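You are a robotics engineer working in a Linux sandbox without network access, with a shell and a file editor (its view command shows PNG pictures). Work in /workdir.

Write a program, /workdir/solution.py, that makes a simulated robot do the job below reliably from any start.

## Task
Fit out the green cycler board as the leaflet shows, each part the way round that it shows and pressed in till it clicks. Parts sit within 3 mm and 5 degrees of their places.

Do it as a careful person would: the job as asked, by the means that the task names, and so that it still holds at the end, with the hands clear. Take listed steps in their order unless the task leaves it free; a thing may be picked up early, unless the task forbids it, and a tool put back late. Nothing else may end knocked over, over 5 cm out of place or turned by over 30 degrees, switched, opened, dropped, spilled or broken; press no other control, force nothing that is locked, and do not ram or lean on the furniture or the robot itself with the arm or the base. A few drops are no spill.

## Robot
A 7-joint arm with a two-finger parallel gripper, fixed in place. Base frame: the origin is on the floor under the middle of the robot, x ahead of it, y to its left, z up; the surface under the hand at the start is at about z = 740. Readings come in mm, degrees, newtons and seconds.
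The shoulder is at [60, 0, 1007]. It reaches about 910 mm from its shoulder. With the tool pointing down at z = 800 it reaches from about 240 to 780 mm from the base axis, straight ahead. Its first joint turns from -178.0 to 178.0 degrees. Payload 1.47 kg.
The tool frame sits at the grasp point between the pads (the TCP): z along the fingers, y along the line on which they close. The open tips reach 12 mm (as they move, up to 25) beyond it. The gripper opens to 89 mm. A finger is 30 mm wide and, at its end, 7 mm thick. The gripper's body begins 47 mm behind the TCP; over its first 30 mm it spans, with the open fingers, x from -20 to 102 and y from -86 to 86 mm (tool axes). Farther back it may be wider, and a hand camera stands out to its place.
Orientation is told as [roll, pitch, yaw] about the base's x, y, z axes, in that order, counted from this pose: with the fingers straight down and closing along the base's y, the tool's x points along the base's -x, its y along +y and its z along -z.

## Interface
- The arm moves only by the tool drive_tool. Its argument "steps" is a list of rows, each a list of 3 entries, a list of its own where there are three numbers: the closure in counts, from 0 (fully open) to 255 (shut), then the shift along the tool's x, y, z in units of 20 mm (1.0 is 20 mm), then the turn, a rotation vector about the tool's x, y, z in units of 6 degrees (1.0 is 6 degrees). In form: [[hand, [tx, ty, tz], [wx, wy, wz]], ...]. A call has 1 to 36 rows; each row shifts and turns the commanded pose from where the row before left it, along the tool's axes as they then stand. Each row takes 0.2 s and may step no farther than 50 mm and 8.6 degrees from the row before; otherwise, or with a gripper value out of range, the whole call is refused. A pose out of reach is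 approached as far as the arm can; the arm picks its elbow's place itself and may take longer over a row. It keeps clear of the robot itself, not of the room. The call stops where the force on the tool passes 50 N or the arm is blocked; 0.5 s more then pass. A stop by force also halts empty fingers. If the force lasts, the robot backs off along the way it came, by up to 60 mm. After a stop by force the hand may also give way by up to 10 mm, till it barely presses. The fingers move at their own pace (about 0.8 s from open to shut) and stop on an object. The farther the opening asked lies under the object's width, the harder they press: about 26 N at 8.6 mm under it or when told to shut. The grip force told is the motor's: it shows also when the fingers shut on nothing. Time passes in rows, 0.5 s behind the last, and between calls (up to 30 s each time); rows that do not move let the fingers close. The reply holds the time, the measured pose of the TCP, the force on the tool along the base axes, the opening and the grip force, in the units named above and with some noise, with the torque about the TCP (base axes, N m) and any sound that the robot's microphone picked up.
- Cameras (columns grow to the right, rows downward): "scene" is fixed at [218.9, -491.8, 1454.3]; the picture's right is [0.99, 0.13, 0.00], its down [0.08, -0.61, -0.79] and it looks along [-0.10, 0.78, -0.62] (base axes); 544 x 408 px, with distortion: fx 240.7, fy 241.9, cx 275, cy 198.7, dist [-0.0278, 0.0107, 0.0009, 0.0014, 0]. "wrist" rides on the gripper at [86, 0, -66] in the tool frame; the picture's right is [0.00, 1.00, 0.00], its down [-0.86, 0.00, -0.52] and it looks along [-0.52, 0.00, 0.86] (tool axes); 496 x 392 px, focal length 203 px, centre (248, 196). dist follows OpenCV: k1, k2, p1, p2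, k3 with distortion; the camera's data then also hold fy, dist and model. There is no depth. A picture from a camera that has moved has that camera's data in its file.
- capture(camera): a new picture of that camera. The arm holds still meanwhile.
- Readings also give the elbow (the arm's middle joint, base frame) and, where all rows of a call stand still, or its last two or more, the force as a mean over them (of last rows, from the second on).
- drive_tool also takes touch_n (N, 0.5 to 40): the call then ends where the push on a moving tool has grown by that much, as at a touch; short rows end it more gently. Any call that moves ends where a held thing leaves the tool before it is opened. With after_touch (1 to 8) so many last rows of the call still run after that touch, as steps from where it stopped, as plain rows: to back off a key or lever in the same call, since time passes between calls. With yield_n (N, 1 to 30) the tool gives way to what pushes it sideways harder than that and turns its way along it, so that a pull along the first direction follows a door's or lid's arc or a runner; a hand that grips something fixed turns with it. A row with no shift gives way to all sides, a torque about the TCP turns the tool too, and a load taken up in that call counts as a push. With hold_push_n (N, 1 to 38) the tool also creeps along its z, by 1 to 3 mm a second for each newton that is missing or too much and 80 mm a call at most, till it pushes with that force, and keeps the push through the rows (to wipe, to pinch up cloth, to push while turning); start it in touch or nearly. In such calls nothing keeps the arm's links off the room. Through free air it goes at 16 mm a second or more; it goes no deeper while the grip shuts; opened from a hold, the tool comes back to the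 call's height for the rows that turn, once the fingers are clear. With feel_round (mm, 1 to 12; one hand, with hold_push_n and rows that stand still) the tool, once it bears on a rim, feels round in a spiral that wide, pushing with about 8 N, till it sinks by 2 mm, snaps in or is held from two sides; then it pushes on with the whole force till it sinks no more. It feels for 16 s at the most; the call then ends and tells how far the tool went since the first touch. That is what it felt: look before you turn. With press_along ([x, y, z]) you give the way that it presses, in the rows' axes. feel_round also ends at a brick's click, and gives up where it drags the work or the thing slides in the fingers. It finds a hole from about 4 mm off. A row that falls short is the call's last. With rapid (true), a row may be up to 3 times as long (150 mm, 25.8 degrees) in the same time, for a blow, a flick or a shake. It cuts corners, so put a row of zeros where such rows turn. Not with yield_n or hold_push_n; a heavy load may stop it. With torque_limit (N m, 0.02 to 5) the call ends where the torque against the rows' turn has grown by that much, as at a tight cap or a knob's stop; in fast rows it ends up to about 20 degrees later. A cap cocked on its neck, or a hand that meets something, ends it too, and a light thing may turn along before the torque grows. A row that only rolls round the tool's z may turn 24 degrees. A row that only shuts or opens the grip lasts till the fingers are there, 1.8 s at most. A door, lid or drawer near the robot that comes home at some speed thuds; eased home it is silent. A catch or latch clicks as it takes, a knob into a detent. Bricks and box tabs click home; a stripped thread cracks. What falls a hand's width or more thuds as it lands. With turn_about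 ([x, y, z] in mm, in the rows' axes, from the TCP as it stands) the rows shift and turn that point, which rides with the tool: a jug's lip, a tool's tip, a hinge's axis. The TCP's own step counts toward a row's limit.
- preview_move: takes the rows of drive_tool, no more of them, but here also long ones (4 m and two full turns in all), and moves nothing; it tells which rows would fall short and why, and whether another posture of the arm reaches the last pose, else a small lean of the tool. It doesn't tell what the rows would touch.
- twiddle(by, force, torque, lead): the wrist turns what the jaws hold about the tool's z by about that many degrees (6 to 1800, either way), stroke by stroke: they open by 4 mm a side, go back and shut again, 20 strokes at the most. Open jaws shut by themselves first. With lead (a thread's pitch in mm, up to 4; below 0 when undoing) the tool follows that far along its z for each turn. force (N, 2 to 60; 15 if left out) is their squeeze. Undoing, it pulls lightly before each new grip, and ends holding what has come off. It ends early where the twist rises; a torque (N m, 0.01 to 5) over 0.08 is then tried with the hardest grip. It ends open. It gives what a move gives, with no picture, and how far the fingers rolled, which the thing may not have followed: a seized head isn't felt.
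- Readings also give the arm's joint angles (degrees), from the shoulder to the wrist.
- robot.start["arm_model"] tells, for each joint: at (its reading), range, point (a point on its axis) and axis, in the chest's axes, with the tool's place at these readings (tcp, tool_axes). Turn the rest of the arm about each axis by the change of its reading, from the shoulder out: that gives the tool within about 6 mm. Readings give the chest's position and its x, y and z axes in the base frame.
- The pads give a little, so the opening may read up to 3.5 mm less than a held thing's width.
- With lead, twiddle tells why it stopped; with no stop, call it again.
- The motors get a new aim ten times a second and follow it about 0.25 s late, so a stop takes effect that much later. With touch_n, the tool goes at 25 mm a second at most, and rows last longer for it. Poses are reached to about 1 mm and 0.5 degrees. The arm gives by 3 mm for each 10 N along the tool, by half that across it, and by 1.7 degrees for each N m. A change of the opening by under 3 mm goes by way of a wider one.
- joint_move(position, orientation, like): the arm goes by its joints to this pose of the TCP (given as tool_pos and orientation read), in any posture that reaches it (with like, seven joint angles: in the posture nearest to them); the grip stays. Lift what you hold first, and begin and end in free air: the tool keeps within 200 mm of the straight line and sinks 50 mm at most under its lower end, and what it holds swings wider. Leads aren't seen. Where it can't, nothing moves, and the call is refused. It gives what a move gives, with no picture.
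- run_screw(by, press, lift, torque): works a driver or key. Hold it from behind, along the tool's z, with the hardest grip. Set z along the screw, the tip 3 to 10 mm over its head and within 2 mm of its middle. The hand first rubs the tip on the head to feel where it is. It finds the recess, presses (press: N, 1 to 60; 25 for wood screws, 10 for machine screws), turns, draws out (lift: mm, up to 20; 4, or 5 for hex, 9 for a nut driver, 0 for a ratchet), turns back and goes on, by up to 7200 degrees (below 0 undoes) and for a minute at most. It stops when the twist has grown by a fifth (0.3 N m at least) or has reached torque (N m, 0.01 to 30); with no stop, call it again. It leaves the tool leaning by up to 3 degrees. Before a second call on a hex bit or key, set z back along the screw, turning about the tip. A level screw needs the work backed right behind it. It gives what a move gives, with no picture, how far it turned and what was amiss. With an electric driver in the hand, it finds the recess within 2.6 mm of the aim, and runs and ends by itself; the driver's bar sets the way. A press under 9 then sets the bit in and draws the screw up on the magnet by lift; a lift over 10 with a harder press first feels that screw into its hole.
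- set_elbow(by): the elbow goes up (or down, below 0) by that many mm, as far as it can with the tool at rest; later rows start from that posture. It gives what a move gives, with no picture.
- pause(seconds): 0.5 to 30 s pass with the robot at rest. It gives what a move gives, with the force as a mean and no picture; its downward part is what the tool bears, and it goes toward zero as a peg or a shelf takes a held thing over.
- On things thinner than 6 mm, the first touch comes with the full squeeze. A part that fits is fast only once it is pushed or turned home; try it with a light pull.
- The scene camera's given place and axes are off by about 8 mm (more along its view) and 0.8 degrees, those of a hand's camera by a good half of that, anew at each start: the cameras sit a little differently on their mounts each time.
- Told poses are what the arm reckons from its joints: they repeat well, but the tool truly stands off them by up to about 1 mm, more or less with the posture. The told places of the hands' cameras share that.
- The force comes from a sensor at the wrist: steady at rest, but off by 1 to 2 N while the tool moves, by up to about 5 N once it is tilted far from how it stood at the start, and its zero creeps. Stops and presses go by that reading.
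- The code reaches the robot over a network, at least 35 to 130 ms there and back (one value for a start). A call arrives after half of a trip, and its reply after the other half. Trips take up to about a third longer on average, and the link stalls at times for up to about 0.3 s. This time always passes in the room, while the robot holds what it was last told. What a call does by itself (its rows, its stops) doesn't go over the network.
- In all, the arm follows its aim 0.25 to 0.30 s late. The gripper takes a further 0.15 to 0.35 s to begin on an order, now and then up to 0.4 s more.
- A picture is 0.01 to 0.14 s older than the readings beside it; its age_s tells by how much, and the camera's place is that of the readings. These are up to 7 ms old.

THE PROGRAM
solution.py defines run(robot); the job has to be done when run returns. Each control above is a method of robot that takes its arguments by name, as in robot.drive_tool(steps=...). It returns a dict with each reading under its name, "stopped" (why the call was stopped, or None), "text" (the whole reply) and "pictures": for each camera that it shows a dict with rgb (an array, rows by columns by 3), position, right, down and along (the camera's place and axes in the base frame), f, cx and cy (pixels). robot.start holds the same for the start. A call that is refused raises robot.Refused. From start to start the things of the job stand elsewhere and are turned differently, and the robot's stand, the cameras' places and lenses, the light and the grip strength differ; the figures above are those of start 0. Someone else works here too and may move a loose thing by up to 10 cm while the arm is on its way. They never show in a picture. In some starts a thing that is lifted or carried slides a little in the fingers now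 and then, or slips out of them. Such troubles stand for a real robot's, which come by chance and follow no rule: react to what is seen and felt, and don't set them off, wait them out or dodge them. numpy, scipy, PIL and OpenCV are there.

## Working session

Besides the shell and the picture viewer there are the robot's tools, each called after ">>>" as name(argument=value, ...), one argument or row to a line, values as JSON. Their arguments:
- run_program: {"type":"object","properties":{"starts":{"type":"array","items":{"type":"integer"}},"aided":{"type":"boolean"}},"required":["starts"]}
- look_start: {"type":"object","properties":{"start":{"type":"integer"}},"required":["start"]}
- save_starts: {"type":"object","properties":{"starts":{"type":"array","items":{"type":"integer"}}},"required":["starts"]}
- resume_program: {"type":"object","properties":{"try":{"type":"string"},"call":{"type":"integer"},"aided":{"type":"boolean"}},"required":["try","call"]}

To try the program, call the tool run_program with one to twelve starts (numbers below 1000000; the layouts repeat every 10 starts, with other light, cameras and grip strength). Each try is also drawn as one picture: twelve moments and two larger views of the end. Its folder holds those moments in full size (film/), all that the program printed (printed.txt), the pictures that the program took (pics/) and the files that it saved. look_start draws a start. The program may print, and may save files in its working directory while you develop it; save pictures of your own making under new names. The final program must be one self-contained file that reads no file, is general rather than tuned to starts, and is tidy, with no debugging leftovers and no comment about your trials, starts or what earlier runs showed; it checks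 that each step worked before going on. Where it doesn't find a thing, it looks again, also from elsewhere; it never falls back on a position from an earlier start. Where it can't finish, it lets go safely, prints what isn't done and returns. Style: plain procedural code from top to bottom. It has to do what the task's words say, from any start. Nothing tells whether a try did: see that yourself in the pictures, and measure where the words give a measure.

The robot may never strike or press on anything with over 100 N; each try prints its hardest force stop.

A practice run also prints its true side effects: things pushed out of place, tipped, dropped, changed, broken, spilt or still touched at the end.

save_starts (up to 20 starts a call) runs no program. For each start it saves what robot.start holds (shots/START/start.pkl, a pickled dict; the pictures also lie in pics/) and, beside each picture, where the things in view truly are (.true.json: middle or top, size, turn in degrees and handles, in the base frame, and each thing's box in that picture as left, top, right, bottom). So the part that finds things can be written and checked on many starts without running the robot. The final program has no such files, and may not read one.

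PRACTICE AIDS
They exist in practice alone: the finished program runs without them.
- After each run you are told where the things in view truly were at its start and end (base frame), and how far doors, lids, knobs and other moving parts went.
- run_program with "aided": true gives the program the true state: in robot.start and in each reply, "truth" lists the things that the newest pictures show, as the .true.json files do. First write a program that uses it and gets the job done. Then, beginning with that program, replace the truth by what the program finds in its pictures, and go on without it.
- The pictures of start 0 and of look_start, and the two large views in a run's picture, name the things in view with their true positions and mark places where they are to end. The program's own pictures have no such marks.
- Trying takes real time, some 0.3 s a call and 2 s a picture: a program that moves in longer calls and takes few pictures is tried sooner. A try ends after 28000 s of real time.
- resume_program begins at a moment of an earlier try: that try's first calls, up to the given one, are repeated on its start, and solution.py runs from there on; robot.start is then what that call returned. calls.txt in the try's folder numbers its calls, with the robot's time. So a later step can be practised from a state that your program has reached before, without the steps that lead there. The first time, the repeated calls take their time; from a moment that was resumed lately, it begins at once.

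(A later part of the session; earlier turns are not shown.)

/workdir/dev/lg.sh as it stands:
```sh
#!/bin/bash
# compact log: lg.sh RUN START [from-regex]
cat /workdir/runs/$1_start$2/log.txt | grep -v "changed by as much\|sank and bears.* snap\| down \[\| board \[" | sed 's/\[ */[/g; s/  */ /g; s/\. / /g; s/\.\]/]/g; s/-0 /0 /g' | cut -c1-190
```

```bash
cd /workdir; dev/lg.sh 026 20 | cut -c1-170 | tail -150
```

```text
 409 #44 in hand [0 0 -0.1] c0.54 e0.76 [-3.7 0.4 4 ] c0.49 e0.64 [-0.9 0.1 0.5] c0.54 e0.84 0.6 0 
 416 #44 touch [-0.3 -0.2 8.6 0 0 0 ] [-0.3 -0.4 0.1] 0
 419 #44 felt [0.2 -0.1 -0.2 0.1 1.1 0.4] [0 -0.8 0.8] 1
 424 #45 standing [0 -0.1 -0.3 0 ] c0.62 e0.81
 424 #45 ==== step 4 red fuse
 424 #45 plan red fuse 13.4 rest [-287 116 4] t90 y-112 tilt 0.0 0.0 [42 42] carry 2.5 press inf
 437 #46 track [0.1 0.1 0 0.4] c0.90 e0.80
 437 #46 refit red fuse 5 [-287 116 4] t90 y68 c0.88 e0.74 lead 0.38
 451 #47 in hand [-0.1 -0.4 0 ] c0.88 e0.63 [-3.7 -0.5 3.9] c0.90 e0.66 [-4.3 -0.6 4.7] c0.90 e0.77 0.8 0 
 459 #48 track [0.1 0 -0.1 0.3] c0.97 e0.80
 459 #48 plan red fuse 7.8 seat [-313 -32 21] t90 y-90 tilt 60.0 30.0 [39 39] carry 2.0 press 5.4
 472 #49 track [-0.5 -0.2 0 0.3] c0.90 e0.67
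 490 #49 refused 120 0 [74 24 10 104 46 49 104] [59 3 7 137 135 -16 62]
 490 #49 refused 0 19 [74 24 10 104 46 49 104] [62 0 7 142 130 -15 70]
 495 #50 in hand [0.1 0.1 0 ] c1.46 e0.77 [-3.9 0 3.9] c1.47 e0.70 [-1.8 0 1.7] c1.47 e0.86 0.1 0 
 503 #50 touch [-0.1 0.6 5.6 0.1 0.1 0.1] [-0.2 -0.3 0.5] 0
 506 #50 felt [-0.2 0.3 -0.7 1 0.3 -0.1] [-0.4 -0.6 1.5] 1
 512 #51 standing [0.1 0 0 0 ] c0.37 e0.90
 512 #51 ==== step 5 yellow fuse
 512 #51 plan yellow fuse 12.9 rest [104 -95 8] t97 y43 tilt 9.0 0.0 [39 39] carry 2.1 press 6.1
 515 #51 no way [-125 -30 99] t148 y-90 [118 -116 53] t171 y-46
 515 #51 plan yellow fuse 12.9 rest [104 -95 8] t97 y43 tilt 9.0 0.0 [39 39] carry 2.1 press 6.1
 525 #52 track [-0.2 0.1 -0.1 0.1] c0.39 e0.89
 525 #52 refit yellow fuse 5 [104 -95 8] t97 y-137 c0.76 e0.75 lead 0.55
 535 #52 lifted [-0.5 -0.5 0 ] 28.9 [0.1 -0.9 0.3]
 542 #53 in hand [0.1 -0.2 0.1] c0.87 e0.60 [-2.8 -0.1 3.8] c0.91 e0.55 [-1.9 -0.1 2.7] c0.88 e0.70 0.1 0 
 550 #54 track [-0.1 0.2 -0.2 0.1] c1.00 e0.89
 550 #54 plan yellow fuse 7.8 seat [255 -111 21] t90 y60 tilt 60.0 30.0 [39 39] carry 2.0 press 5.4
 556 #55 track [0.6 -0.1 0 0.3] c0.91 e0.74
 577 #56 in hand [0.1 -0.3 0.1] c1.43 e0.67 [-3.9 0 3.9] c1.47 e0.70 [-1.8 -0.2 1.9] c1.46 e0.80 0.1 0 
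 582 #56 touch [-0.3 0.3 5.3 -0.1 0.4 -0.1] [0.7 0.1 -2.2] 0
 584 #56 felt [-0.5 -0.2 -0.5 0.7 0.2 -0.1] [-0.1 -0.9 0.2] 1
 590 #57 standing [-0.2 0 -0.1 180 ] c0.98 e0.92
 590 #57 ==== step 6 blue fuse
 590 #57 plan blue fuse 12.0 rest [-317 207 5] t91 y-136 tilt 9.0 10.0 [39 39] carry 1.1 press 2.7
 604 #58 track [0.4 -0.1 -0.2 0.2] c0.80 e0.77
 604 #58 refit blue fuse 5 [-317 207 4] t90 y-136 c0.86 e0.70 lead 0.70
 618 #59 in hand [0 -0.1 0 ] c0.28 e0.65 [-3.6 0 3.8] c0.34 e0.63 [-7.2 0 0 ] c0.47 e0.42 0.2 0 
 626 #60 track [-0.2 -0.1 -0.2 0.8] c0.64 e0.83
 626 #60 plan blue fuse 7.8 seat [-314 -33 21] t91 y-90 tilt 61.0 30.0 [39 39] carry 2.0 press 5.4
 633 #61 track [-0.4 -0.3 0.1 0.4] c0.75 e0.73
 658 #62 in hand [0 -0.4 0 ] c1.38 e0.60 [-3.9 -0.1 4 ] c1.46 e0.56 [-1.2 -0.2 1 ] c1.43 e0.64 0.2 0 
 665 #62 touch [0.4 0.5 5 -0.1 0 0 ] [0.4 -0.2 -1.7] 0
 668 #62 felt [-0.3 0.4 -0.8 0.5 -0.2 -0.2] [0.3 0.1 0.2] 1
 674 #63 standing [0 0 -0.1 0 ] c0.58 e0.83
 674 #63 ==== step 7 green fuse
 674 #63 plan green fuse 9.5 seat [-390 -91 5] t92 y-4 tilt 62.0 30.0 [39 39] carry 2.0 press 5.4
 688 #64 track [0.2 0.2 0 0.4] c0.81 e0.74
 688 #64 refit green fuse 5 [-390 -91 5] t92 y-4 c0.85 e0.79 lead 0.68
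 706 #65 in hand [0.2 -0.1 0.2] c0.90 e0.41 [-3.5 -0.1 3.9] c1.46 e0.54 [-3.4 0 3.7] c1.45 e0.57 0.5 0 
 710 #65 touch [0 0.1 11.1 0.1 0.2 0.2] [-0.6 -1 1.3] 0
 716 #65 > stopped in row 10: it sank and bears again, or is held from two sides None [0.1 -0.7 1 ] 28.9
 716 #65 felt [-3.2 -1.8 1.3 1.8 -0.3 0 ] [0.1 -0.7 1 ] 0
 718 #65 > None snap [-2.8 -2.7 15.5] 28.9
 718 #65 pushed [-2.8 -0.3 -1.5 2.8 -0.3 0 ] [-2.8 -2.7 15.5] 1
 728 #66 standing [-0.1 0 0.1 -180 ] c0.83 e0.74
 728 #66 ==== step 8 terminal block
 728 #66 plan terminal block 0.9 seat [-101 -129 8] t1 y128 tilt 1.0 0.0 [27 27] carry 0.4 press 0.8
 735 #67 track [-0.1 0 -0.1 0.3] c0.75 e0.70
 735 #67 refit terminal block 5 [-101 -129 8] t0 y128 c0.74 e0.67 lead 0.43
 758 #68 in hand [0 -0.3 0 ] c0.78 e0.57 [-4.3 -0.3 4 ] c0.80 e0.63 [-3.4 -0.4 2.9] c0.81 e0.71 0.4 0 
 766 #68 > None snap [2 0.5 2.4] 16.7
 766 #68 touch [-0.5 0.2 -0.6 0.1 0.2 0.2] [2 0.5 2.4] 1
 771 #69 standing [0 0 0 0] c0.99 e0.75
 771 #69 ==== step 9 terminal block
 771 #69 plan terminal block 0.8 seat [162 -174 8] t2 y42 tilt 2.0 0.0 [27 27] carry 0.4 press 0.8
 777 #70 track [-0.3 0.4 0.2 0.5] c0.72 e0.71
 777 #70 refit terminal block 5 [161 -174 8] t1 y42 c0.68 e0.60 lead 0.39
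 796 #71 in hand [-0.1 0.1 -0.1] c0.82 e0.53 [-3.9 0.1 4 ] c0.89 e0.54 [-0.6 0.1 -0.4] c0.88 e0.67 0.2 0 
 804 #71 touch [0.5 0.3 -0.1 0 -0.1 0 ] [0.4 -0.2 -1.9] 1
 810 #72 standing [0 0.1 -0.2 0 ] c0.63 e0.79
 810 #72 ==== step 10 terminal block
 810 #72 plan terminal block 1.1 seat [287 208 8] t4 y60 tilt 12.0 10.0 [27 27] carry 0.5 press 1.0
 818 #73 track [-0.1 -0.3 0.1 0.3] c0.84 e0.73
 818 #73 refit terminal block 5 [287 207 8] t3 y59 c0.78 e0.66 lead 0.53
 835 #74 in hand [-0.1 0.3 0 ] c0.76 e0.44 [-3.8 0.1 4 ] c0.80 e0.55 [-2.2 0.2 1.8] c0.84 e0.57 0.2 0 
 843 #74 > None snap [-1.1 -1.5 2.7] 17.3
 843 #74 touch [-0.4 0.5 -0.6 0 -0.5 0 ] [-1.1 -1.5 2.7] 1
 848 #75 standing [0 0.1 0.2 0 ] c0.80 e0.84
 848 #75 ==== step 11 terminal block
 848 #75 plan terminal block 8.2 rest [301 91 11] t89 y-95 tilt 1.0 0.0 [27 27] carry 0.4 press 0.8
 856 #76 track [0 0 -0.2 0.2] c0.83 e0.80
 856 #76 refit terminal block 5 [301 91 11] t89 y-84 c0.79 e0.73 lead 0.09
 881 #77 in hand [-0.1 -0.8 0 ] c0.48 e0.62 [-4.2 -0.8 3.9] c0.59 e0.69 [-2.7 -0.8 2.1] c0.56 e0.81 0.8 0 
 889 #78 track [0 0 -0.2 0.5] c0.69 e0.77
 889 #78 plan terminal block 5.8 rest [291 -116 28] t90 y104 tilt 40.0 50.0 [27 27] carry 0.6 press 2.0
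 898 #79 track [0 0.3 0.5 0.5] c0.89 e0.79
 917 #80 in hand [0 0.4 0 ] c0.97 e0.59 [-2.8 0.4 4 ] c1.07 e0.58 [-3.2 0.4 4.9] c1.10 e0.59 0.7 0 
 925 #81 track [0.1 0.1 0 0.2] c1.12 e0.84
 925 #81 plan terminal block 0.8 seat [264 -116 25] t0 y-30 tilt 0.0 0.0 [27 27] carry 0.4 press 0.8
 935 #82 track [-0.1 0 -0.1 0.4] c0.84 e0.70
 948 #83 in hand [-0.1 -0.1 -0.1] c0.34 e0.40 [-4 -0.2 4 ] c0.59 e0.39 [-2.1 -0.1 0.8] c0.77 e0.63 0.2 0 
 956 #83 touch [0 0.1 -0.8 -0.1 0.1 -0.1] [0.4 0.8 -2.2] 1
 961 #84 standing [0 0.1 -0.1 0.1] c0.63 e0.82
 961 #84 ==== step 12 converter
 968 #85 refit converter 5 [254 29 17] t0 y-3 c0.92 e0.66 lead 0.10
 978 #86 refit converter 5 [254 29 17] t0 y-3 c1.00 e0.68 lead 0.11
 978 #86 plan converter 1.1 seat [254 29 17] t0 y-3 tilt 0.0 0.0 [46 46] carry 0.6 press 1.1
 984 #87 track [0.1 -0.1 0.1 0.2] c0.95 e0.83
 984 #87 refit converter 5 [254 29 17] t0 y-3 c0.95 e0.73 lead 0.12
1000 #88 in hand [0 -0.2 0 ] c0.80 e0.90 [-3.2 0.4 3.8] c0.81 e0.52 [-0.1 -0.2 0.2] c0.80 e0.89 0.5 0 
1007 #88 touch [0 0 4.7 0.1 -0.3 -0.2] [0.5 0.1 -0.9] 0
1010 #88 felt [-0.2 -0.1 -0.5 0 -0.3 -0.2] [-0.8 -0.7 0.4] 1
1015 #89 standing [-0.1 -0.1 -0.2 0 ] c0.91 e0.92
1015 #89 ==== step 13 heat sink
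1015 #89 plan heat sink 1.1 seat [180 -11 6] t2 y-89 tilt 2.0 0.0 [66 66] carry 0.7 press 1.1
1023 #90 track [-0.4 -0.1 0.1 0.3] c1.23 e0.42
1023 #90 refit heat sink 5 [179 -11 7] t1 y91 c1.20 e0.56 lead 0.41
1042 #91 in hand [-0.2 0 -0.2] c0.86 e0.59 [-3.2 -0.1 4 ] c-0.32 e0.35 [4.4 0 -1.4] c1.17 e0.64 0.5 0 
1049 #91 touch [0.1 -0.3 4.2 -0.2 0 0 ] [-1 -0.1 0.2] 0
1052 #91 felt [-0.3 -0.6 -0.4 -0.5 0.1 -0.1] [-0.4 -0.2 1.7] 1
1057 #92 standing [0 -0.1 1 -179.9] c1.63 e0.60
1057 #92 ==== step 14 display
1057 #92 plan display 1.4 seat [91 -164 7] t2 y156 tilt 2.0 0.0 [36 36] carry 0.5 press 1.0
1063 #93 track [0 -0.2 -0.3 1.2] c1.73 e0.83
1063 #93 refit display 5 [91 -164 7] t3 y156 c1.37 e0.70 lead 0.63
1083 #94 in hand [0 -0.4 0 ] c1.91 e0.73 [-3.4 -0.2 3.9] c1.96 e0.52 [-6.5 0 9 ] c1.95 e0.46 0.3 0 
1091 #94 touch [0 -0.6 6.6 -0.2 0 0.1] [-0.9 -0.3 0.2] 0
1093 #94 felt [-0.1 -0.6 0.5 0.1 -0.1 0.1] [-0.6 -0.6 0 ] 1
1098 #95 standing [-0.1 -0.3 0.1 0.1] c1.57 e0.71
1098 #95 ==== step 15 red knob
1098 #95 plan red knob 1.5 seat [241 -56 17] t0 y-150 tilt 0.0 0.0 [30 30] carry 0.7 press 1.5
1105 #96 track [-0.1 0.1 -0.2 0.1] c0.92 e0.76
1124 #97 in hand [0 -0.2 0 ] c0.18 e0.56 [-3 -0.2 4 ] c0.24 e0.41 [0.1 -0.2 -0.1] c0.19 e0.60 0.7 0 
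1133 #97 > None snap [-0.9 2.3 2.3] 19.9
1133 #97 touch [-0.4 0.5 -0.4 0 -0.2 -0.2] [-0.9 2.3 2.3] 1
1138 #98 standing [0 0 -0.4 0 ] c0.27 e0.86
1138 #98 ==== step 16 white knob
1138 #98 plan white knob 1.5 seat [-264 40 17] t0 y-120 tilt 0.0 0.0 [29.8 30 ] carry 0.7 press 1.5
1144 #99 track [0 -0.1 -0.1 0.4] c0.35 e0.62
1162 #100 in hand [0.1 -0.4 0.1] c0.79 e0.33 [-3.4 -0.1 4 ] c0.79 e0.34 [-0.7 -0.4 1.2] c0.80 e0.48 0.3 0 
1171 #100 touch [-0.4 0.2 -0.2 -0.1 -0.2 0.2] [-2.4 1.5 -0.5] 1
1176 #101 standing [0 -0.1 -0.1 0 ] c0.56 e0.87
1199 #104 lost converter [105 47 25] t0 y0
1199 #104 checked 16 17
1199 #104 ==== step 12 converter
1334 #125 refit converter 5 [-454 66 30] t94 y-32 c0.65 e0.28 lead 0.01
1343 #126 refit converter 5 [-469 73 20] t155 y151 c0.66 e0.17 lead 0.01
1348 #127 refit converter 5 [-471 77 23] t155 y-51 c0.89 e0.20 lead 0.03
1348 #127 lost converter [-471 77 23] t155 y-51
1480 #148 refit converter 5 [-454 67 31] t93 y-23 c0.66 e0.29 lead 0.00
1490 #149 refit converter 5 [-461 67 26] t147 y172 c0.71 e0.30 lead 0.03
1495 #150 refit converter 5 [-467 79 21] t167 y176 c0.75 e0.23 lead 0.02
1495 #150 lost converter [-467 79 21] t167 y176
1628 #171 refit converter 5 [-454 67 31] t93 y-22 c0.66 e0.28 lead 0.04
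1638 #172 refit converter 5 [-461 67 26] t147 y175 c0.65 e0.25 lead 0.04
1642 #173 refit converter 5 [-466 75 19] t162 y0 c0.77 e0.28 lead 0.00
1642 #173 lost converter [-466 75 19] t162 y-0
1744 #191 ABORT hits 0 t 1744 pics 192
1744 #191 end; cpu 164 fitted 16
```

```bash
cd /workdir; cat src/i_look.py
```

```text
# ---------------------------------------------------------------- looking

SURVEY = ((130, -140, 160), (280, -140, 30), (380, -90, 180), (380, 70, 60), (290, 190, 90), (280, 170, 200), (200, 0, -60), (-30, -140, 0),
          (-200, -140, 120), (-200, 20, 0), (-290, 190, 70), (-310, 190, -60), (-410, 90, 180), (-400, -60, 60), (-360, -140, 200))
SLIDE = 4.0


def on_board(x, y, z=0.0):
    return apply(S.board, (x, y, z))


def slanted(bearing, degrees):
    """A direction that is this far off straight down, toward a bearing in the board's frame."""
    return (S.board @ turn("z", bearing) @ turn("y", -degrees))[:3, :3] @ -UP


def viewpoints(target, way, distance, room, floor):
    """Poses of the hand, with their postures, from which the camera looks at a target along about this way; best first."""
    bearing = np.degrees(np.arctan2(target[1], target[0]))
    tools, costs = [], []
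    for lean in (0, 15, 30, 45):
        for roll in range(0, 360, 15):
            R = (turn("z", bearing) @ turn("y", -lean) @ turn("z", roll))[:3, :3] @ FINGERS_DOWN
            for slant in (8, 20, 32):
                sight = R @ (-np.sin(np.radians(slant)), 0, np.cos(np.radians(slant)))
                tool = pose(R, target - distance * sight - R @ CAMERA_IN_TOOL)
                tools.append(shift(0, 0, max(0, S.board[2, 3] + floor - tool[2, 3])) @ tool)
                sight = unit(target - apply(tools[-1], CAMERA_IN_TOOL))
                costs.append(np.degrees(np.arccos(min(sight @ way, 1))) / 10 + lean / 30 + abs(slant - 26) / 30 + (tools[-1] - tool)[2, 3] / 30)
    tools = np.array(tools)
    costs = costs + 3 * crowding(room, shift(0, 0, -12) @ tools, OPENINGS[-1], 10)
    order = np.argsort(costs)
    for chunk in np.array_split(order[np.isfinite(costs[order])], 8):
        if len(chunk):
            joints, good = postures(tools[chunk])
            yield from zip(tools[chunk][good], joints[good])


def look_at(target, way, distance, floor):
    """A view of a place, taken with the tool at least this high over the bench; None if the arm finds no way to take one."""
    room = room_for(placed(S.loose))
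    aim_opening(OPENINGS[-1])
    for tool, joints in itertools.islice(viewpoints(target, way, distance, room, floor), 6):
        if travel(tool, joints):
            return photograph()
    return None


def looks_at(target, ways, distance, floor):
    return [stage(view) for view in (look_at(target, slanted(*way), distance, floor) for way in ways) if view is not None]


def survey(turned):
    """Views of the whole bench round the board."""
    return [view for x, y, bearing in SURVEY for view in looks_at(on_board(x, y, 10), [(bearing + turned, 20)], 215, 130)]


def furnish(board, holders):
    S.board = board
    S.fixtures = [(BOARD, board)] + [(shape, board @ place) for shape, place in BACKDROP] + [(HOLDER, T) for T in holders]
    lay_ground()


def find_board(start):
    """Finds the board, and the hand camera's true place by looking at the board from several sides. Gives those views."""
    scene = start["pictures"]["scene"]
    views = [view_of(start["pictures"]["wrist"]),
             SimpleNamespace(rgb=scene["rgb"], f=scene["f"], centre=np.array([scene["cx"], scene["cy"]]) - 0.5, cam=camera_pose(scene),
                             lens=scene.get("dist"), depth=np.full(scene["rgb"].shape[:2], 1e6, np.float32))]
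    for _ in range(3):
        furnish(search_board(views, BENCH_HEIGHT, S.tool[:2, 3], 460, 5)[0], [])
        fresh = [look_at(on_board(0, -5, 22), slanted(*way), 190, 90) for way in ((90, 5), (0, 38), (180, 38), (-90, 30), (70, 35))]
        fits = [(view, *board_in_view(view, S.board)) for view in fresh if view is not None]
        good = [(view, board) for view, board, share in fits if share > 0.35]
        if len(good) >= 3:
            board, S.mount = calibrate(*zip(*good), BENCH_HEIGHT)
            furnish(board, [])
            return [stage(view) for view, _ in good]
        views += [view for view, _, _ in fits]
    return None


def rest_of(part):
    return [other for other in S.loose + S.fitted if other is not part]


def close_views(views, part):
    return views_round(views, part.shape, middle_of(part), part.shape.body.half.max() + 20, placed(rest_of(part)))


def lose(part):
    """Strikes a part off the lists, to be looked for round where it last was."""
    S.loose, S.fitted = ([other for other in parts if other is not part] for parts in (S.loose, S.fitted))
    S.traces.append(middle_of(part))
    note("lost", part.shape.name, spot(part.pose))  #DEV


def gone(part, view):
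    """Whether a view clearly shows something else where a part was."""
    borne, shown = colour_fit(close_views([view], part), part.shape, part.pose[None], False)
    return shown[0] > 1.2 * np.prod(part.shape.body.half) ** (2 / 3) and borne[0] < -0.35 * shown[0]


def review(view):
    """Strikes off the loose parts that should be in plain sight in a view and are not."""
    for part in list(S.loose):
        pixel, depth = project(view, apply(inv(view.cam), middle_of(part)))
        if in_picture(view, pixel, depth, 60) and depth < 240 and gone(part, view):
            lose(part)


def look_again(wanted):
    """Looks for missing parts: round where they last were, then, if the wanted kind is not found there, all over the bench."""
    traces, S.traces = S.traces, []
    for trace in traces:
        if missing():
            x, y = np.clip(apply(inv(S.board), trace)[:2], *np.transpose(BENCH) + [[30], [-30]])
            views = looks_at(on_board(x, y, 10), [(20, 22), (160, 22), (-90, 15)], 230, 130)
            for view in views:
                review(view)
            take_stock(views, np.clip([(x - 160, x + 160), (y - 160, y + 160)], *np.transpose(BENCH)[:, :, None]), 0.72)
    for turned in (90, 0):
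        if not any(part.shape is wanted for part in S.loose):
            views = survey(turned) + looks_at(on_board(0, 0, 22), [(turned, 20), (turned + 180, 20)], 200, 110)
            for view in views:
                review(view)
            take_stock(views, BENCH, 0.55)
    S.traces = []


def refit(part, views):
    """Works a part's pose out anew from these views, whichever way up."""
    vars(part).update(vars(locate(views, part.shape, middle_of(part), placed(rest_of(part)), [part.pose])), views=views)
    note("refit", part.shape.name, len(views), spot(part.pose), "c%.2f e%.2f lead %.2f" % (part.colour, part.edges, part.lead))  #DEV


def examine(part):
    """Looks at a part from nearby, from more sides as long as its pose is in doubt. Whether it is the part that it was taken for."""
    first, views = np.degrees(np.arctan2(*(inv(S.board) @ part.pose)[1::-1, 2])) if abs(part.pose[2, 2]) < 0.8 else 20, []
    for n, bearing in enumerate((180, 0, 90, 270)):
        if (part.sure > 0.78 and part.lead > 0.1 and n != 1) or (n == 3 and part.sure < 0.6):
            break
        views += looks_at(middle_of(part), [(first + bearing, 40)], 145, 70)
        if views and gone(part, views[-1]):
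            lose(part)
            return False
        refit(part, views + best_views(part.views, middle_of(part), 5 - len(views)) if n == 0 else best_views(views + part.views[n:], middle_of(part), 5))
    if part.sure < 0.6:
        S.mistakes.append((part.shape, middle_of(part)))
        lose(part)
    return part.sure >= 0.6


def stiffness(mm, degrees):
    """Weights that hold a fit to a pose by about this much, along and about each axis of a part."""
    return np.diag(np.r_[np.ones(3) / np.square(mm), np.ones(3) / np.radians(degrees) ** 2])


def track(part, view):
    """Fits a part's pose to one more view, close to where it was. Whether that view bears it out."""
    views = close_views([view], part)
    if not views or gone(part, view):
        return False
    fit = judge(views, part.shape, refine(views, part.shape, part.pose[None], [4, 3, 2, 2, 2], (part.pose, stiffness(0.6, 1.2))))
    note("track", np.r_[(fit.pose - part.pose)[:3, 3], angle_between(fit.pose, part.pose)].round(1), "c%.2f e%.2f" % (fit.colour, fit.edges))  #DEV
    keep_fit(view, fit)  #DEV
    if fit.sure < 0.62:
        return False
    part.pose, part.views = fit.pose, [view] + part.views[:4]
    return True


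def fit_in_hand(part, view, grip):
    """Sees how a held part sits between the pads, and gives the tool's pose in the part's frame. As one view tells little along its line of
    sight, it gives two, the likelier first: as taken, and slid a little toward the fingertips. For a part that has slid far it gives a rough one."""
    shape, due, axes = part.shape, view.tool @ inv(grip), np.kron(np.eye(2), grip[:3, :3])
    part.pose = due
    views, (x, y, z), middle = close_views([view], part), view.tool[:3, :3].T, shift(middle_of(part))

    def fit_near(T, starts, mm, degrees):
        return judge(views, shape, refine(views, shape, np.array(starts), [3, 3, 2, 2, 2], (T, axes @ stiffness(mm, degrees) @ axes.T)))

    out = shift(SLIDE * z) @ due
    held = fit_near(due, [due], (0.25, 0.7, 0.25), (0.3, 1, 0.3))
    slid = fit_near(out, [shift(a * x) @ out for a in (-4, -1, 2, 5)], (2, 0.7, 0.2), (0.3, 1.2, 0.3))
    Ts = np.array([shift(a * x + b * z) @ middle @ turn(y, c) @ inv(middle) @ due for a in (-6, 0, 6) for b in (0, 5, 10) for c in (-30, -15, 0, 15, 30)])
    Ts = climb(views, shape, best_of(views, shape, Ts, 10, True), [2, 1.5, 1], np.array([np.r_[x, 0, 0, 0], np.r_[z, 0, 0, 0], np.r_[0, 0, 0, y]]))
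    far = fit_near(out, Ts, (10, 0.7, 10), (0.3, 30, 0.3))
    aside = np.linalg.norm(np.cross(middle_of(slid) - middle[:3, 3], unit(middle[:3, 3] - view.cam[:3, 3])))
    fit = slid if aside > 1.4 and slid.edges + slid.colour / 3 > held.edges + held.colour / 3 + 0.05 else held
    fit = far if far.colour > max(held.colour, slid.colour) + 0.7 else fit
    note("in hand", *["%s c%.2f e%.2f" % (((middle_of(f) - middle[:3, 3]) @ view.tool[:3, :3]).round(1), f.colour, f.edges) for f in (held, slid, far)], "%.1f" % aside, "%.0f" % angle_between(fit.pose, due), "far" if fit is far else "slid" if fit is slid else "")  #DEV
    keep_fit(view, fit)  #DEV
    keep_due(view, due)  #DEV
    part.pose, S.load = fit.pose, inv(view.tool) @ fit.pose
    return [inv(one.pose) @ view.tool for one in ([far] if fit is far else [slid, held] if fit is slid else [held, slid])]


def board_here(view):
    """The board's pose as this view has it."""
    near = cut(view, None, None, placed(S.loose + S.fitted))
    return refine([near], BOARD, S.board[None], [3, 2, 2], (S.board, stiffness((1, 1, 0.2), (0.02, 0.02, 0.05))))[0]
```

```bash
cd /workdir; dev/lg.sh 026 21 | cut -c1-170 | sed -n '/step 12/,$p' | head -80; echo; dev/lg.sh 026 21 | head -30 | cut -c1-170
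```

```text
 874 #72 ==== step 12 converter
 881 #73 refit converter 5 [328 80 17] t1 y-86 c0.94 e0.70 lead 0.10
 890 #74 refit converter 5 [328 80 17] t1 y-86 c0.94 e0.71 lead 0.10
 890 #74 plan converter 1.7 seat [328 80 17] t1 y-86 tilt 11.0 10.0 [46 46] carry 0.8 press 1.6
 898 #75 track [0 0.1 0.1 0.7] c0.90 e0.91
 898 #75 refit converter 5 [328 80 17] t0 y-86 c1.00 e0.80 lead 0.11
 912 #75 lifted [0 0 0] 36.0 [-0.7 -2.5 -2.1]
 913 #75 > stopped in row 3: the held thing left the tool None [-0.2 -1.1 0.5] 0.0
 923 #76 refit converter 1 [324 83 17] t0 y-87 c0.86 e0.79 lead 0.07
 931 #77 refit converter 2 [323 83 16] t0 y-86 c1.06 e0.63 lead 0.11
 931 #77 plan converter 1.7 seat [323 83 16] t0 y-86 tilt 10.0 10.0 [46 46] carry 0.8 press 1.6
 944 #78 track [0 -0.1 0.2 0.8] c0.83 e0.79
 956 #78 > stopped in row 1: the held thing left the tool None [-0.5 -0.8 0.1] 0.0
 956 #78 no way [323 83 61] t169 y-87 [105 48 76] t170 y0
 961 #78 lost converter [322 82 30] t1 y-87
 980 #81 lost red knob [341 -50 17] t2 y-54
 980 #81 lost white knob [332 -87 17] t1 y28
 985 #82 refit converter 4 [320 85 16] t1 y-88 c0.98 e0.71 lead 0.10
 994 #83 refit converter 5 [320 85 16] t0 y-87 c1.03 e0.69 lead 0.09
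1005 #84 refit converter 5 [319 85 16] t1 y-87 c0.99 e0.71 lead 0.11
1005 #84 plan converter 1.7 seat [319 85 16] t1 y-87 tilt 11.0 10.0 [46 46] carry 0.8 press 1.6
1011 #85 track [0 -0.3 0.1 0.5] c0.83 e0.77
1011 #85 refit converter 5 [320 85 16] t1 y-87 c0.97 e0.69 lead 0.11
1028 #85 > stopped in row 3: the held thing left the tool None [-0.1 -1 -0.1] 0.0
1028 #85 no way [321 85 116] t168 y-88 [106 47 75] t170 y0
1033 #85 lost converter [321 87 87] t2 y-88
1058 #89 refit converter 4 [315 94 17] t0 y-85 c0.99 e0.71 lead 0.10
1067 #90 refit converter 5 [315 94 16] t0 y-86 c1.04 e0.68 lead 0.10
1078 #91 refit converter 5 [315 94 16] t1 y-85 c1.00 e0.68 lead 0.11
1078 #91 plan converter 1.7 seat [315 94 16] t1 y-85 tilt 10.0 10.0 [46 46] carry 0.8 press 1.6
1084 #92 track [-0.1 -0.2 0.1 0.6] c0.84 e0.79
1084 #92 refit converter 5 [315 94 16] t1 y-85 c0.98 e0.70 lead 0.11
1094 #92 lifted [0 0 0] 36.0 [-0.1 -1.4 -3.9]
1108 #93 refit converter 1 [315 95 17] t0 y-85 c0.88 e0.82 lead 0.05
1117 #94 refit converter 2 [315 95 17] t0 y-85 c1.07 e0.68 lead 0.10
1128 #95 refit converter 3 [315 95 17] t1 y-85 c1.02 e0.71 lead 0.10
1138 #96 refit converter 4 [315 95 17] t1 y-85 c0.99 e0.75 lead 0.11
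1138 #96 plan converter 1.9 seat [315 95 17] t1 y-85 tilt 9.0 10.0 [68 68] carry 0.8 press 1.7
1147 #97 track [0 0.1 0 0.2] c0.88 e0.81
1160 #97 > stopped in row 9: the held thing left the tool None [-0.1 -0.8 0.2] 15.2
1170 #97 lost converter [105 46 45] t0 y-0
1278 #117 lost red knob [331 -77 17] t1 y-78
1278 #117 lost white knob [304 -88 16] t1 y134
1290 #118 refit converter 5 [315 93 19] t0 y-87 c0.86 e0.66 lead 0.09
1300 #119 refit converter 5 [315 93 19] t0 y-87 c0.90 e0.69 lead 0.11
1300 #119 plan converter 1.9 seat [315 93 19] t0 y-87 tilt 10.0 10.0 [68 68] carry 0.8 press 1.7
1311 #120 track [-0.1 -0.1 0.1 0.4] c0.89 e0.81
1311 #120 refit converter 5 [315 93 19] t0 y-87 c0.89 e0.70 lead 0.10
1325 #120 lifted [0 0 0] 58.4 [-0.9 -1.5 -3.3]
1338 #121 refit converter 1 [316 93 17] t1 y-87 c0.90 e0.78 lead 0.04
1346 #122 refit converter 2 [316 93 16] t1 y-87 c1.08 e0.69 lead 0.10
1346 #122 plan converter 1.9 seat [316 93 16] t1 y-87 tilt 9.0 10.0 [68 68] carry 0.8 press 1.7
1352 #123 track [-0.1 0.1 0 0.5] c1.28 e0.66
1366 #123 > stopped in row 9: the held thing left the tool None [-0.1 -1.4 1.1] 18.0
1382 #123 lost converter [105 47 46] t0 y0
1496 #143 lost white knob [295 -94 16] t0 y85
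1496 #143 lost red knob [311 -84 16] t2 y143
1505 #144 refit converter 5 [321 93 16] t1 y-89 c0.90 e0.63 lead 0.10
1513 #145 refit converter 5 [321 93 17] t1 y-89 c0.93 e0.65 lead 0.10
1513 #145 plan converter 1.9 seat [321 93 17] t1 y-89 tilt 9.0 10.0 [68 68] carry 0.8 press 1.7
1519 #146 track [-0.1 -0.2 0.1 0.5] c1.30 e0.64
1519 #146 refit converter 5 [321 93 17] t1 y-89 c0.99 e0.63 lead 0.10
1531 #146 > stopped in row 9: the held thing left the tool None [-0.2 -1.3 -0.6] 32.4
1546 #146 lost converter [105 46 46] t0 y0
1668 #167 refit converter 5 [324 92 17] t1 y-90 c0.90 e0.66 lead 0.09
1676 #168 refit converter 5 [324 92 16] t1 y-90 c0.94 e0.68 lead 0.10
1688 #169 refit converter 5 [324 92 16] t1 y-90 c0.93 e0.69 lead 0.10
1696 #170 refit converter 5 [324 92 16] t1 y-90 c1.00 e0.72 lead 0.10
1696 #170 plan converter 1.9 seat [324 92 16] t1 y-90 tilt 10.0 10.0 [68 68] carry 0.8 press 1.7
1703 #171 track [-0.3 -0.2 0 0.5] c1.29 e0.65
1703 #171 refit converter 5 [324 92 16] t1 y-90 c1.09 e0.69 lead 0.09
1718 #171 > stopped in row 9: the held thing left the tool None [-0.3 -1.7 0.2] 10.8
1734 #171 lost converter [104 47 46] t0 y0
1848 #191 ABORT hits 0 t 1848 pics 192
1848 #191 end; cpu 158 fitted 12

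 126 #20 stock 17 30 [-2.8 0.2 7.9 -0.3 -0.3 -0.7]
 126 #20 ==== step 0 blue relay
 126 #20 plan blue relay 0.6 seat [-152 -152 10] t0 y-151 tilt 0.0 0.0 [37 37] carry 0.3 press 0.6
 164 #21 track [0.3 -0.2 0 0.2] c1.08 e0.62
 164 #21 refit blue relay 5 [-151 -152 10] t1 y-151 c0.96 e0.63 lead 0.31
 188 #22 in hand [0 -0.4 0 ] c0.79 e0.59 [-3.9 0.2 4 ] c0.77 e0.60 [-1.6 -0.2 1.1] c0.85 e0.84 0.3 0 
 196 #22 touch [0.5 -0.2 4.9 -0.1 0.2 -0.1] [0.6 0.6 -2.9] 0
 199 #22 felt [0.5 -0.4 -0.8 0.1 0.2 -0.1] [-0.2 -0.5 0 ] 1
 204 #23 standing [0.1 -0.1 -0.4 0 ] c0.90 e0.75
 204 #23 ==== step 1 grey relay
 204 #23 plan grey relay 0.8 seat [-389 -105 10] t1 y-130 tilt 1.0 0.0 [37 37] carry 0.5 press 0.8
 210 #24 track [-0.2 0 -0.2 0.7] c1.18 e0.66
 210 #24 refit grey relay 5 [-389 -105 10] t1 y-130 c1.04 e0.67 lead 0.21
 229 #25 in hand [0.1 -0.3 0.1] c0.71 e0.70 [-2.4 -0.2 4 ] c0.69 e0.47 [1.6 -0.2 -0.4] c0.76 e0.62 1.2 0 
 236 #25 touch [0.7 -0.4 7.8 0.1 0.2 0.3] [-1.4 -1.4 -0.3] 0
 239 #25 felt [0.7 -0.5 -0.6 0.3 0.2 -0.3] [-0.5 -1 -0.9] 1
 245 #26 standing [-0.1 -0.3 -0.1 -0.1] c0.84 e0.79
 245 #26 ==== step 2 grey relay
 245 #26 plan grey relay 0.6 seat [-67 -172 10] t1 y-143 tilt 1.0 0.0 [37 37] carry 0.3 press 0.6
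 249 #27 track [0.3 -0.6 0.2 0.4] c1.17 e0.74
 249 #27 refit grey relay 5 [-66 -171 10] t0 y-141 c0.96 e0.68 lead 0.20
 269 #28 in hand [-0.1 0.1 0 ] c0.64 e0.59 [-3.8 0.4 4 ] c0.63 e0.45 [-1.6 0.2 1.5] c0.71 e0.75 0.5 0 
 276 #28 touch [0.5 -0.2 8.8 0.2 -0.3 -0.4] [-0.6 -1 -0.1] 0
 280 #28 felt [0 -0.3 -0.5 0.2 -1.3 -0.3] [0.1 -0.8 -0.1] 1
 286 #29 standing [0.1 -0.2 -0.6 -0.2] c0.66 e0.71
 286 #29 ==== step 3 blue relay
 286 #29 plan blue relay 1.0 seat [-369 143 10] t1 y79 tilt 11.0 10.0 [37 37] carry 0.4 press 0.7
 295 #30 track [0 -0.1 -0.1 0.7] c1.04 e0.75
 295 #30 refit blue relay 5 [-369 143 10] t1 y78 c0.94 e0.70 lead 0.32
 314 #31 in hand [-0.4 0.1 -0.2] c1.03 e0.61 [-3.5 0.2 4 ] c0.61 e0.28 [-6.9 -0.1 3.6] c1.13 e0.38 0.5 1 
```

```bash
cd /workdir; dev/lg.sh 026 24 | cut -c1-170 | grep -n "stopped\|ABORT\|lost\|refused\|no way\|no plan\|down\|shut" ; dev/lg.sh 026 24 | tail -30 | cut -c1-170
```

```text
166:1157 #101 lost converter [105 47 25] t0 y-0
171:1293 #122 > stopped in row 7: F passed its limit at 50 N (the readings are from af None [-1.8 -2.8 2.1] 88.4
172:1297 #122 > stopped in row 7: F passed its limit at 50 N (the readings are from af None [-2.2 -4.1 2.1] 88.8
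173:1297 #123 ABORT hits 2 t 1297 pics 124
1016 #87 touch [0.7 0.8 4.6 0.2 -0.2 0 ] [-0.4 0.3 0.7] 0
1019 #87 felt [0.2 1.1 -0.4 0 -0.1 0 ] [-0.1 0.1 1.1] 1
1024 #88 standing [0 0.3 0.2 0 ] c1.07 e0.57
1024 #88 ==== step 15 red knob
1030 #89 refit red knob 5 [219 -22 16] t1 y-151 c0.93 e0.75 lead 0.09
1039 #90 refit red knob 5 [219 -22 16] t1 y-73 c0.93 e0.74 lead 0.09
1050 #91 refit red knob 5 [219 -22 16] t1 y-73 c0.93 e0.74 lead 0.09
1058 #92 refit red knob 5 [219 -22 16] t1 y-10 c0.93 e0.72 lead 0.08
1058 #92 plan red knob 1.5 seat [219 -22 16] t1 y-10 tilt 1.0 0.0 [30 30] carry 0.7 press 1.5
1069 #93 track [0.1 0.2 -0.1 0.1] c0.89 e0.69
1089 #94 in hand [0.1 -0.1 0.1] c0.00 e0.37 [-3 -0.1 4 ] c0.03 e0.52 [-0.5 -0.1 0.8] c0.07 e0.32 0.7 0 
1097 #94 touch [0.7 0.2 0.1 -0.1 0 -0.1] [-0.5 0 2.5] 0
1100 #94 pushed [0.7 0.2 -0.6 0 -0.3 -0.1] [-0.8 0 1.9] 1
1105 #95 standing [-0.1 0 -0.2 0 ] c0.06 e0.75
1105 #95 ==== step 16 white knob
1105 #95 plan white knob 1.5 seat [-277 28 17] t0 y30 tilt 0.0 0.0 [30 30] carry 0.7 press 1.5
1112 #96 track [-0.2 -0.3 -0.2 0.4] c0.57 e0.80
1135 #97 in hand [0 -0.2 0 ] c0.82 e0.48 [-3.2 -0.1 4 ] c0.84 e0.32 [-0.6 -0.2 0.5] c0.83 e0.52 0.6 0 
1143 #97 > None snap [-1 -0.3 2.9] 19.5
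1143 #97 touch [0 0.4 -0.1 -0.1 -0.1 0.1] [-1 -0.3 2.9] 1
1148 #98 standing [0.1 0 -0.1 0 ] c0.63 e0.79
1157 #101 lost converter [105 47 25] t0 y-0
1157 #101 checked 16 17
1157 #101 ==== step 12 converter
1286 #122 refit converter 4 [-447 231 31] t99 y-91 c0.83 e0.29 lead 0.00
1291 #122 way 0 209 [-1 0 1 0 0 0 0]
1293 #122 > stopped in row 7: F passed its limit at 50 N (the readings are from af None [-1.8 -2.8 2.1] 88.4
1297 #122 > stopped in row 7: F passed its limit at 50 N (the readings are from af None [-2.2 -4.1 2.1] 88.8
1297 #123 ABORT hits 2 t 1297 pics 124
1297 #123 end; cpu 117 fitted 16
```

```bash
cd /workdir; cat dev/pv.py | head -60; ls runs/026_start21 | head; python dev/pv.py 026_start21 3 2 74:p:0,0,0:10 2>/dev/null; grep -n "" runs/026_start21/calls.txt | sed -n '1,3p'; cat runs/026_start21/printed.txt | tail
```

```text
# usage: pv.py RUNDIR ncols scale n1 n2 ... ; n or n:z (zoom on fitted part)
import sys,glob; sys.path.insert(0,'/workdir/dev')
from off import *
def load(run):
    d=glob.glob(f'/workdir/runs/{run}*')[0]; return pickle.load(open(d+'/out.pkl','rb'))
def vw(o,n):
    c=o['views'][n]; v=SimpleNamespace(**c); v.lens=None; v.cam=v.told@o['mount']; v.depth=hand_depths(v); return v
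def kind(n): return [k for k in KINDS if k.name==n][0]
if __name__=='__main__':
    o=load(sys.argv[1]); nc=int(sys.argv[2]); sc=float(sys.argv[3]); ims=[]
    W,H=int(496*sc),int(392*sc)
    for a in sys.argv[4:]:
        p=a.split(':'); n=int(p[0]); v=vw(o,n)
        if len(p)==1: im=cv2.resize(gam(v.rgb),(W,H),interpolation=cv2.INTER_AREA if sc<1 else cv2.INTER_CUBIC)
        else:
            fs=[f for f in o['fits'] if f[0]==n]
            if len(p)>3: P=apply(o['board'],[float(x) for x in p[2].split(',')]); half=float(p[3]); items=[]
            else:
                sh=kind(fs[-1][1]); P=apply(fs[-1][2],sh.body.mid); half=float(p[2]) if len(p)>2 else sh.body.half.max()+16; items=[(sh,fs[-1][2])]
            z=zoomv(v,P,half,H,items if p[1]=='z' else ()); im=np.zeros((H,W,3),'u1'); im[:,:H]=z
        cv2.putText(im,a.split(':')[0],(3,14),0,.5,(255,255,0),1); ims.append(im)
    if all(':' in a for a in sys.argv[4:]): ims=[i[:,:H] for i in ims]
    save('a',grid(ims,nc))
calls.txt
film
film.png
log.txt
out.pkl
pics
printed.txt
solution.py
1:1 3.3 s joint_move
2:2 5.9 s joint_move
3:3 8.5 s joint_move
ABORT hits 0 t 1848 pics 192
```

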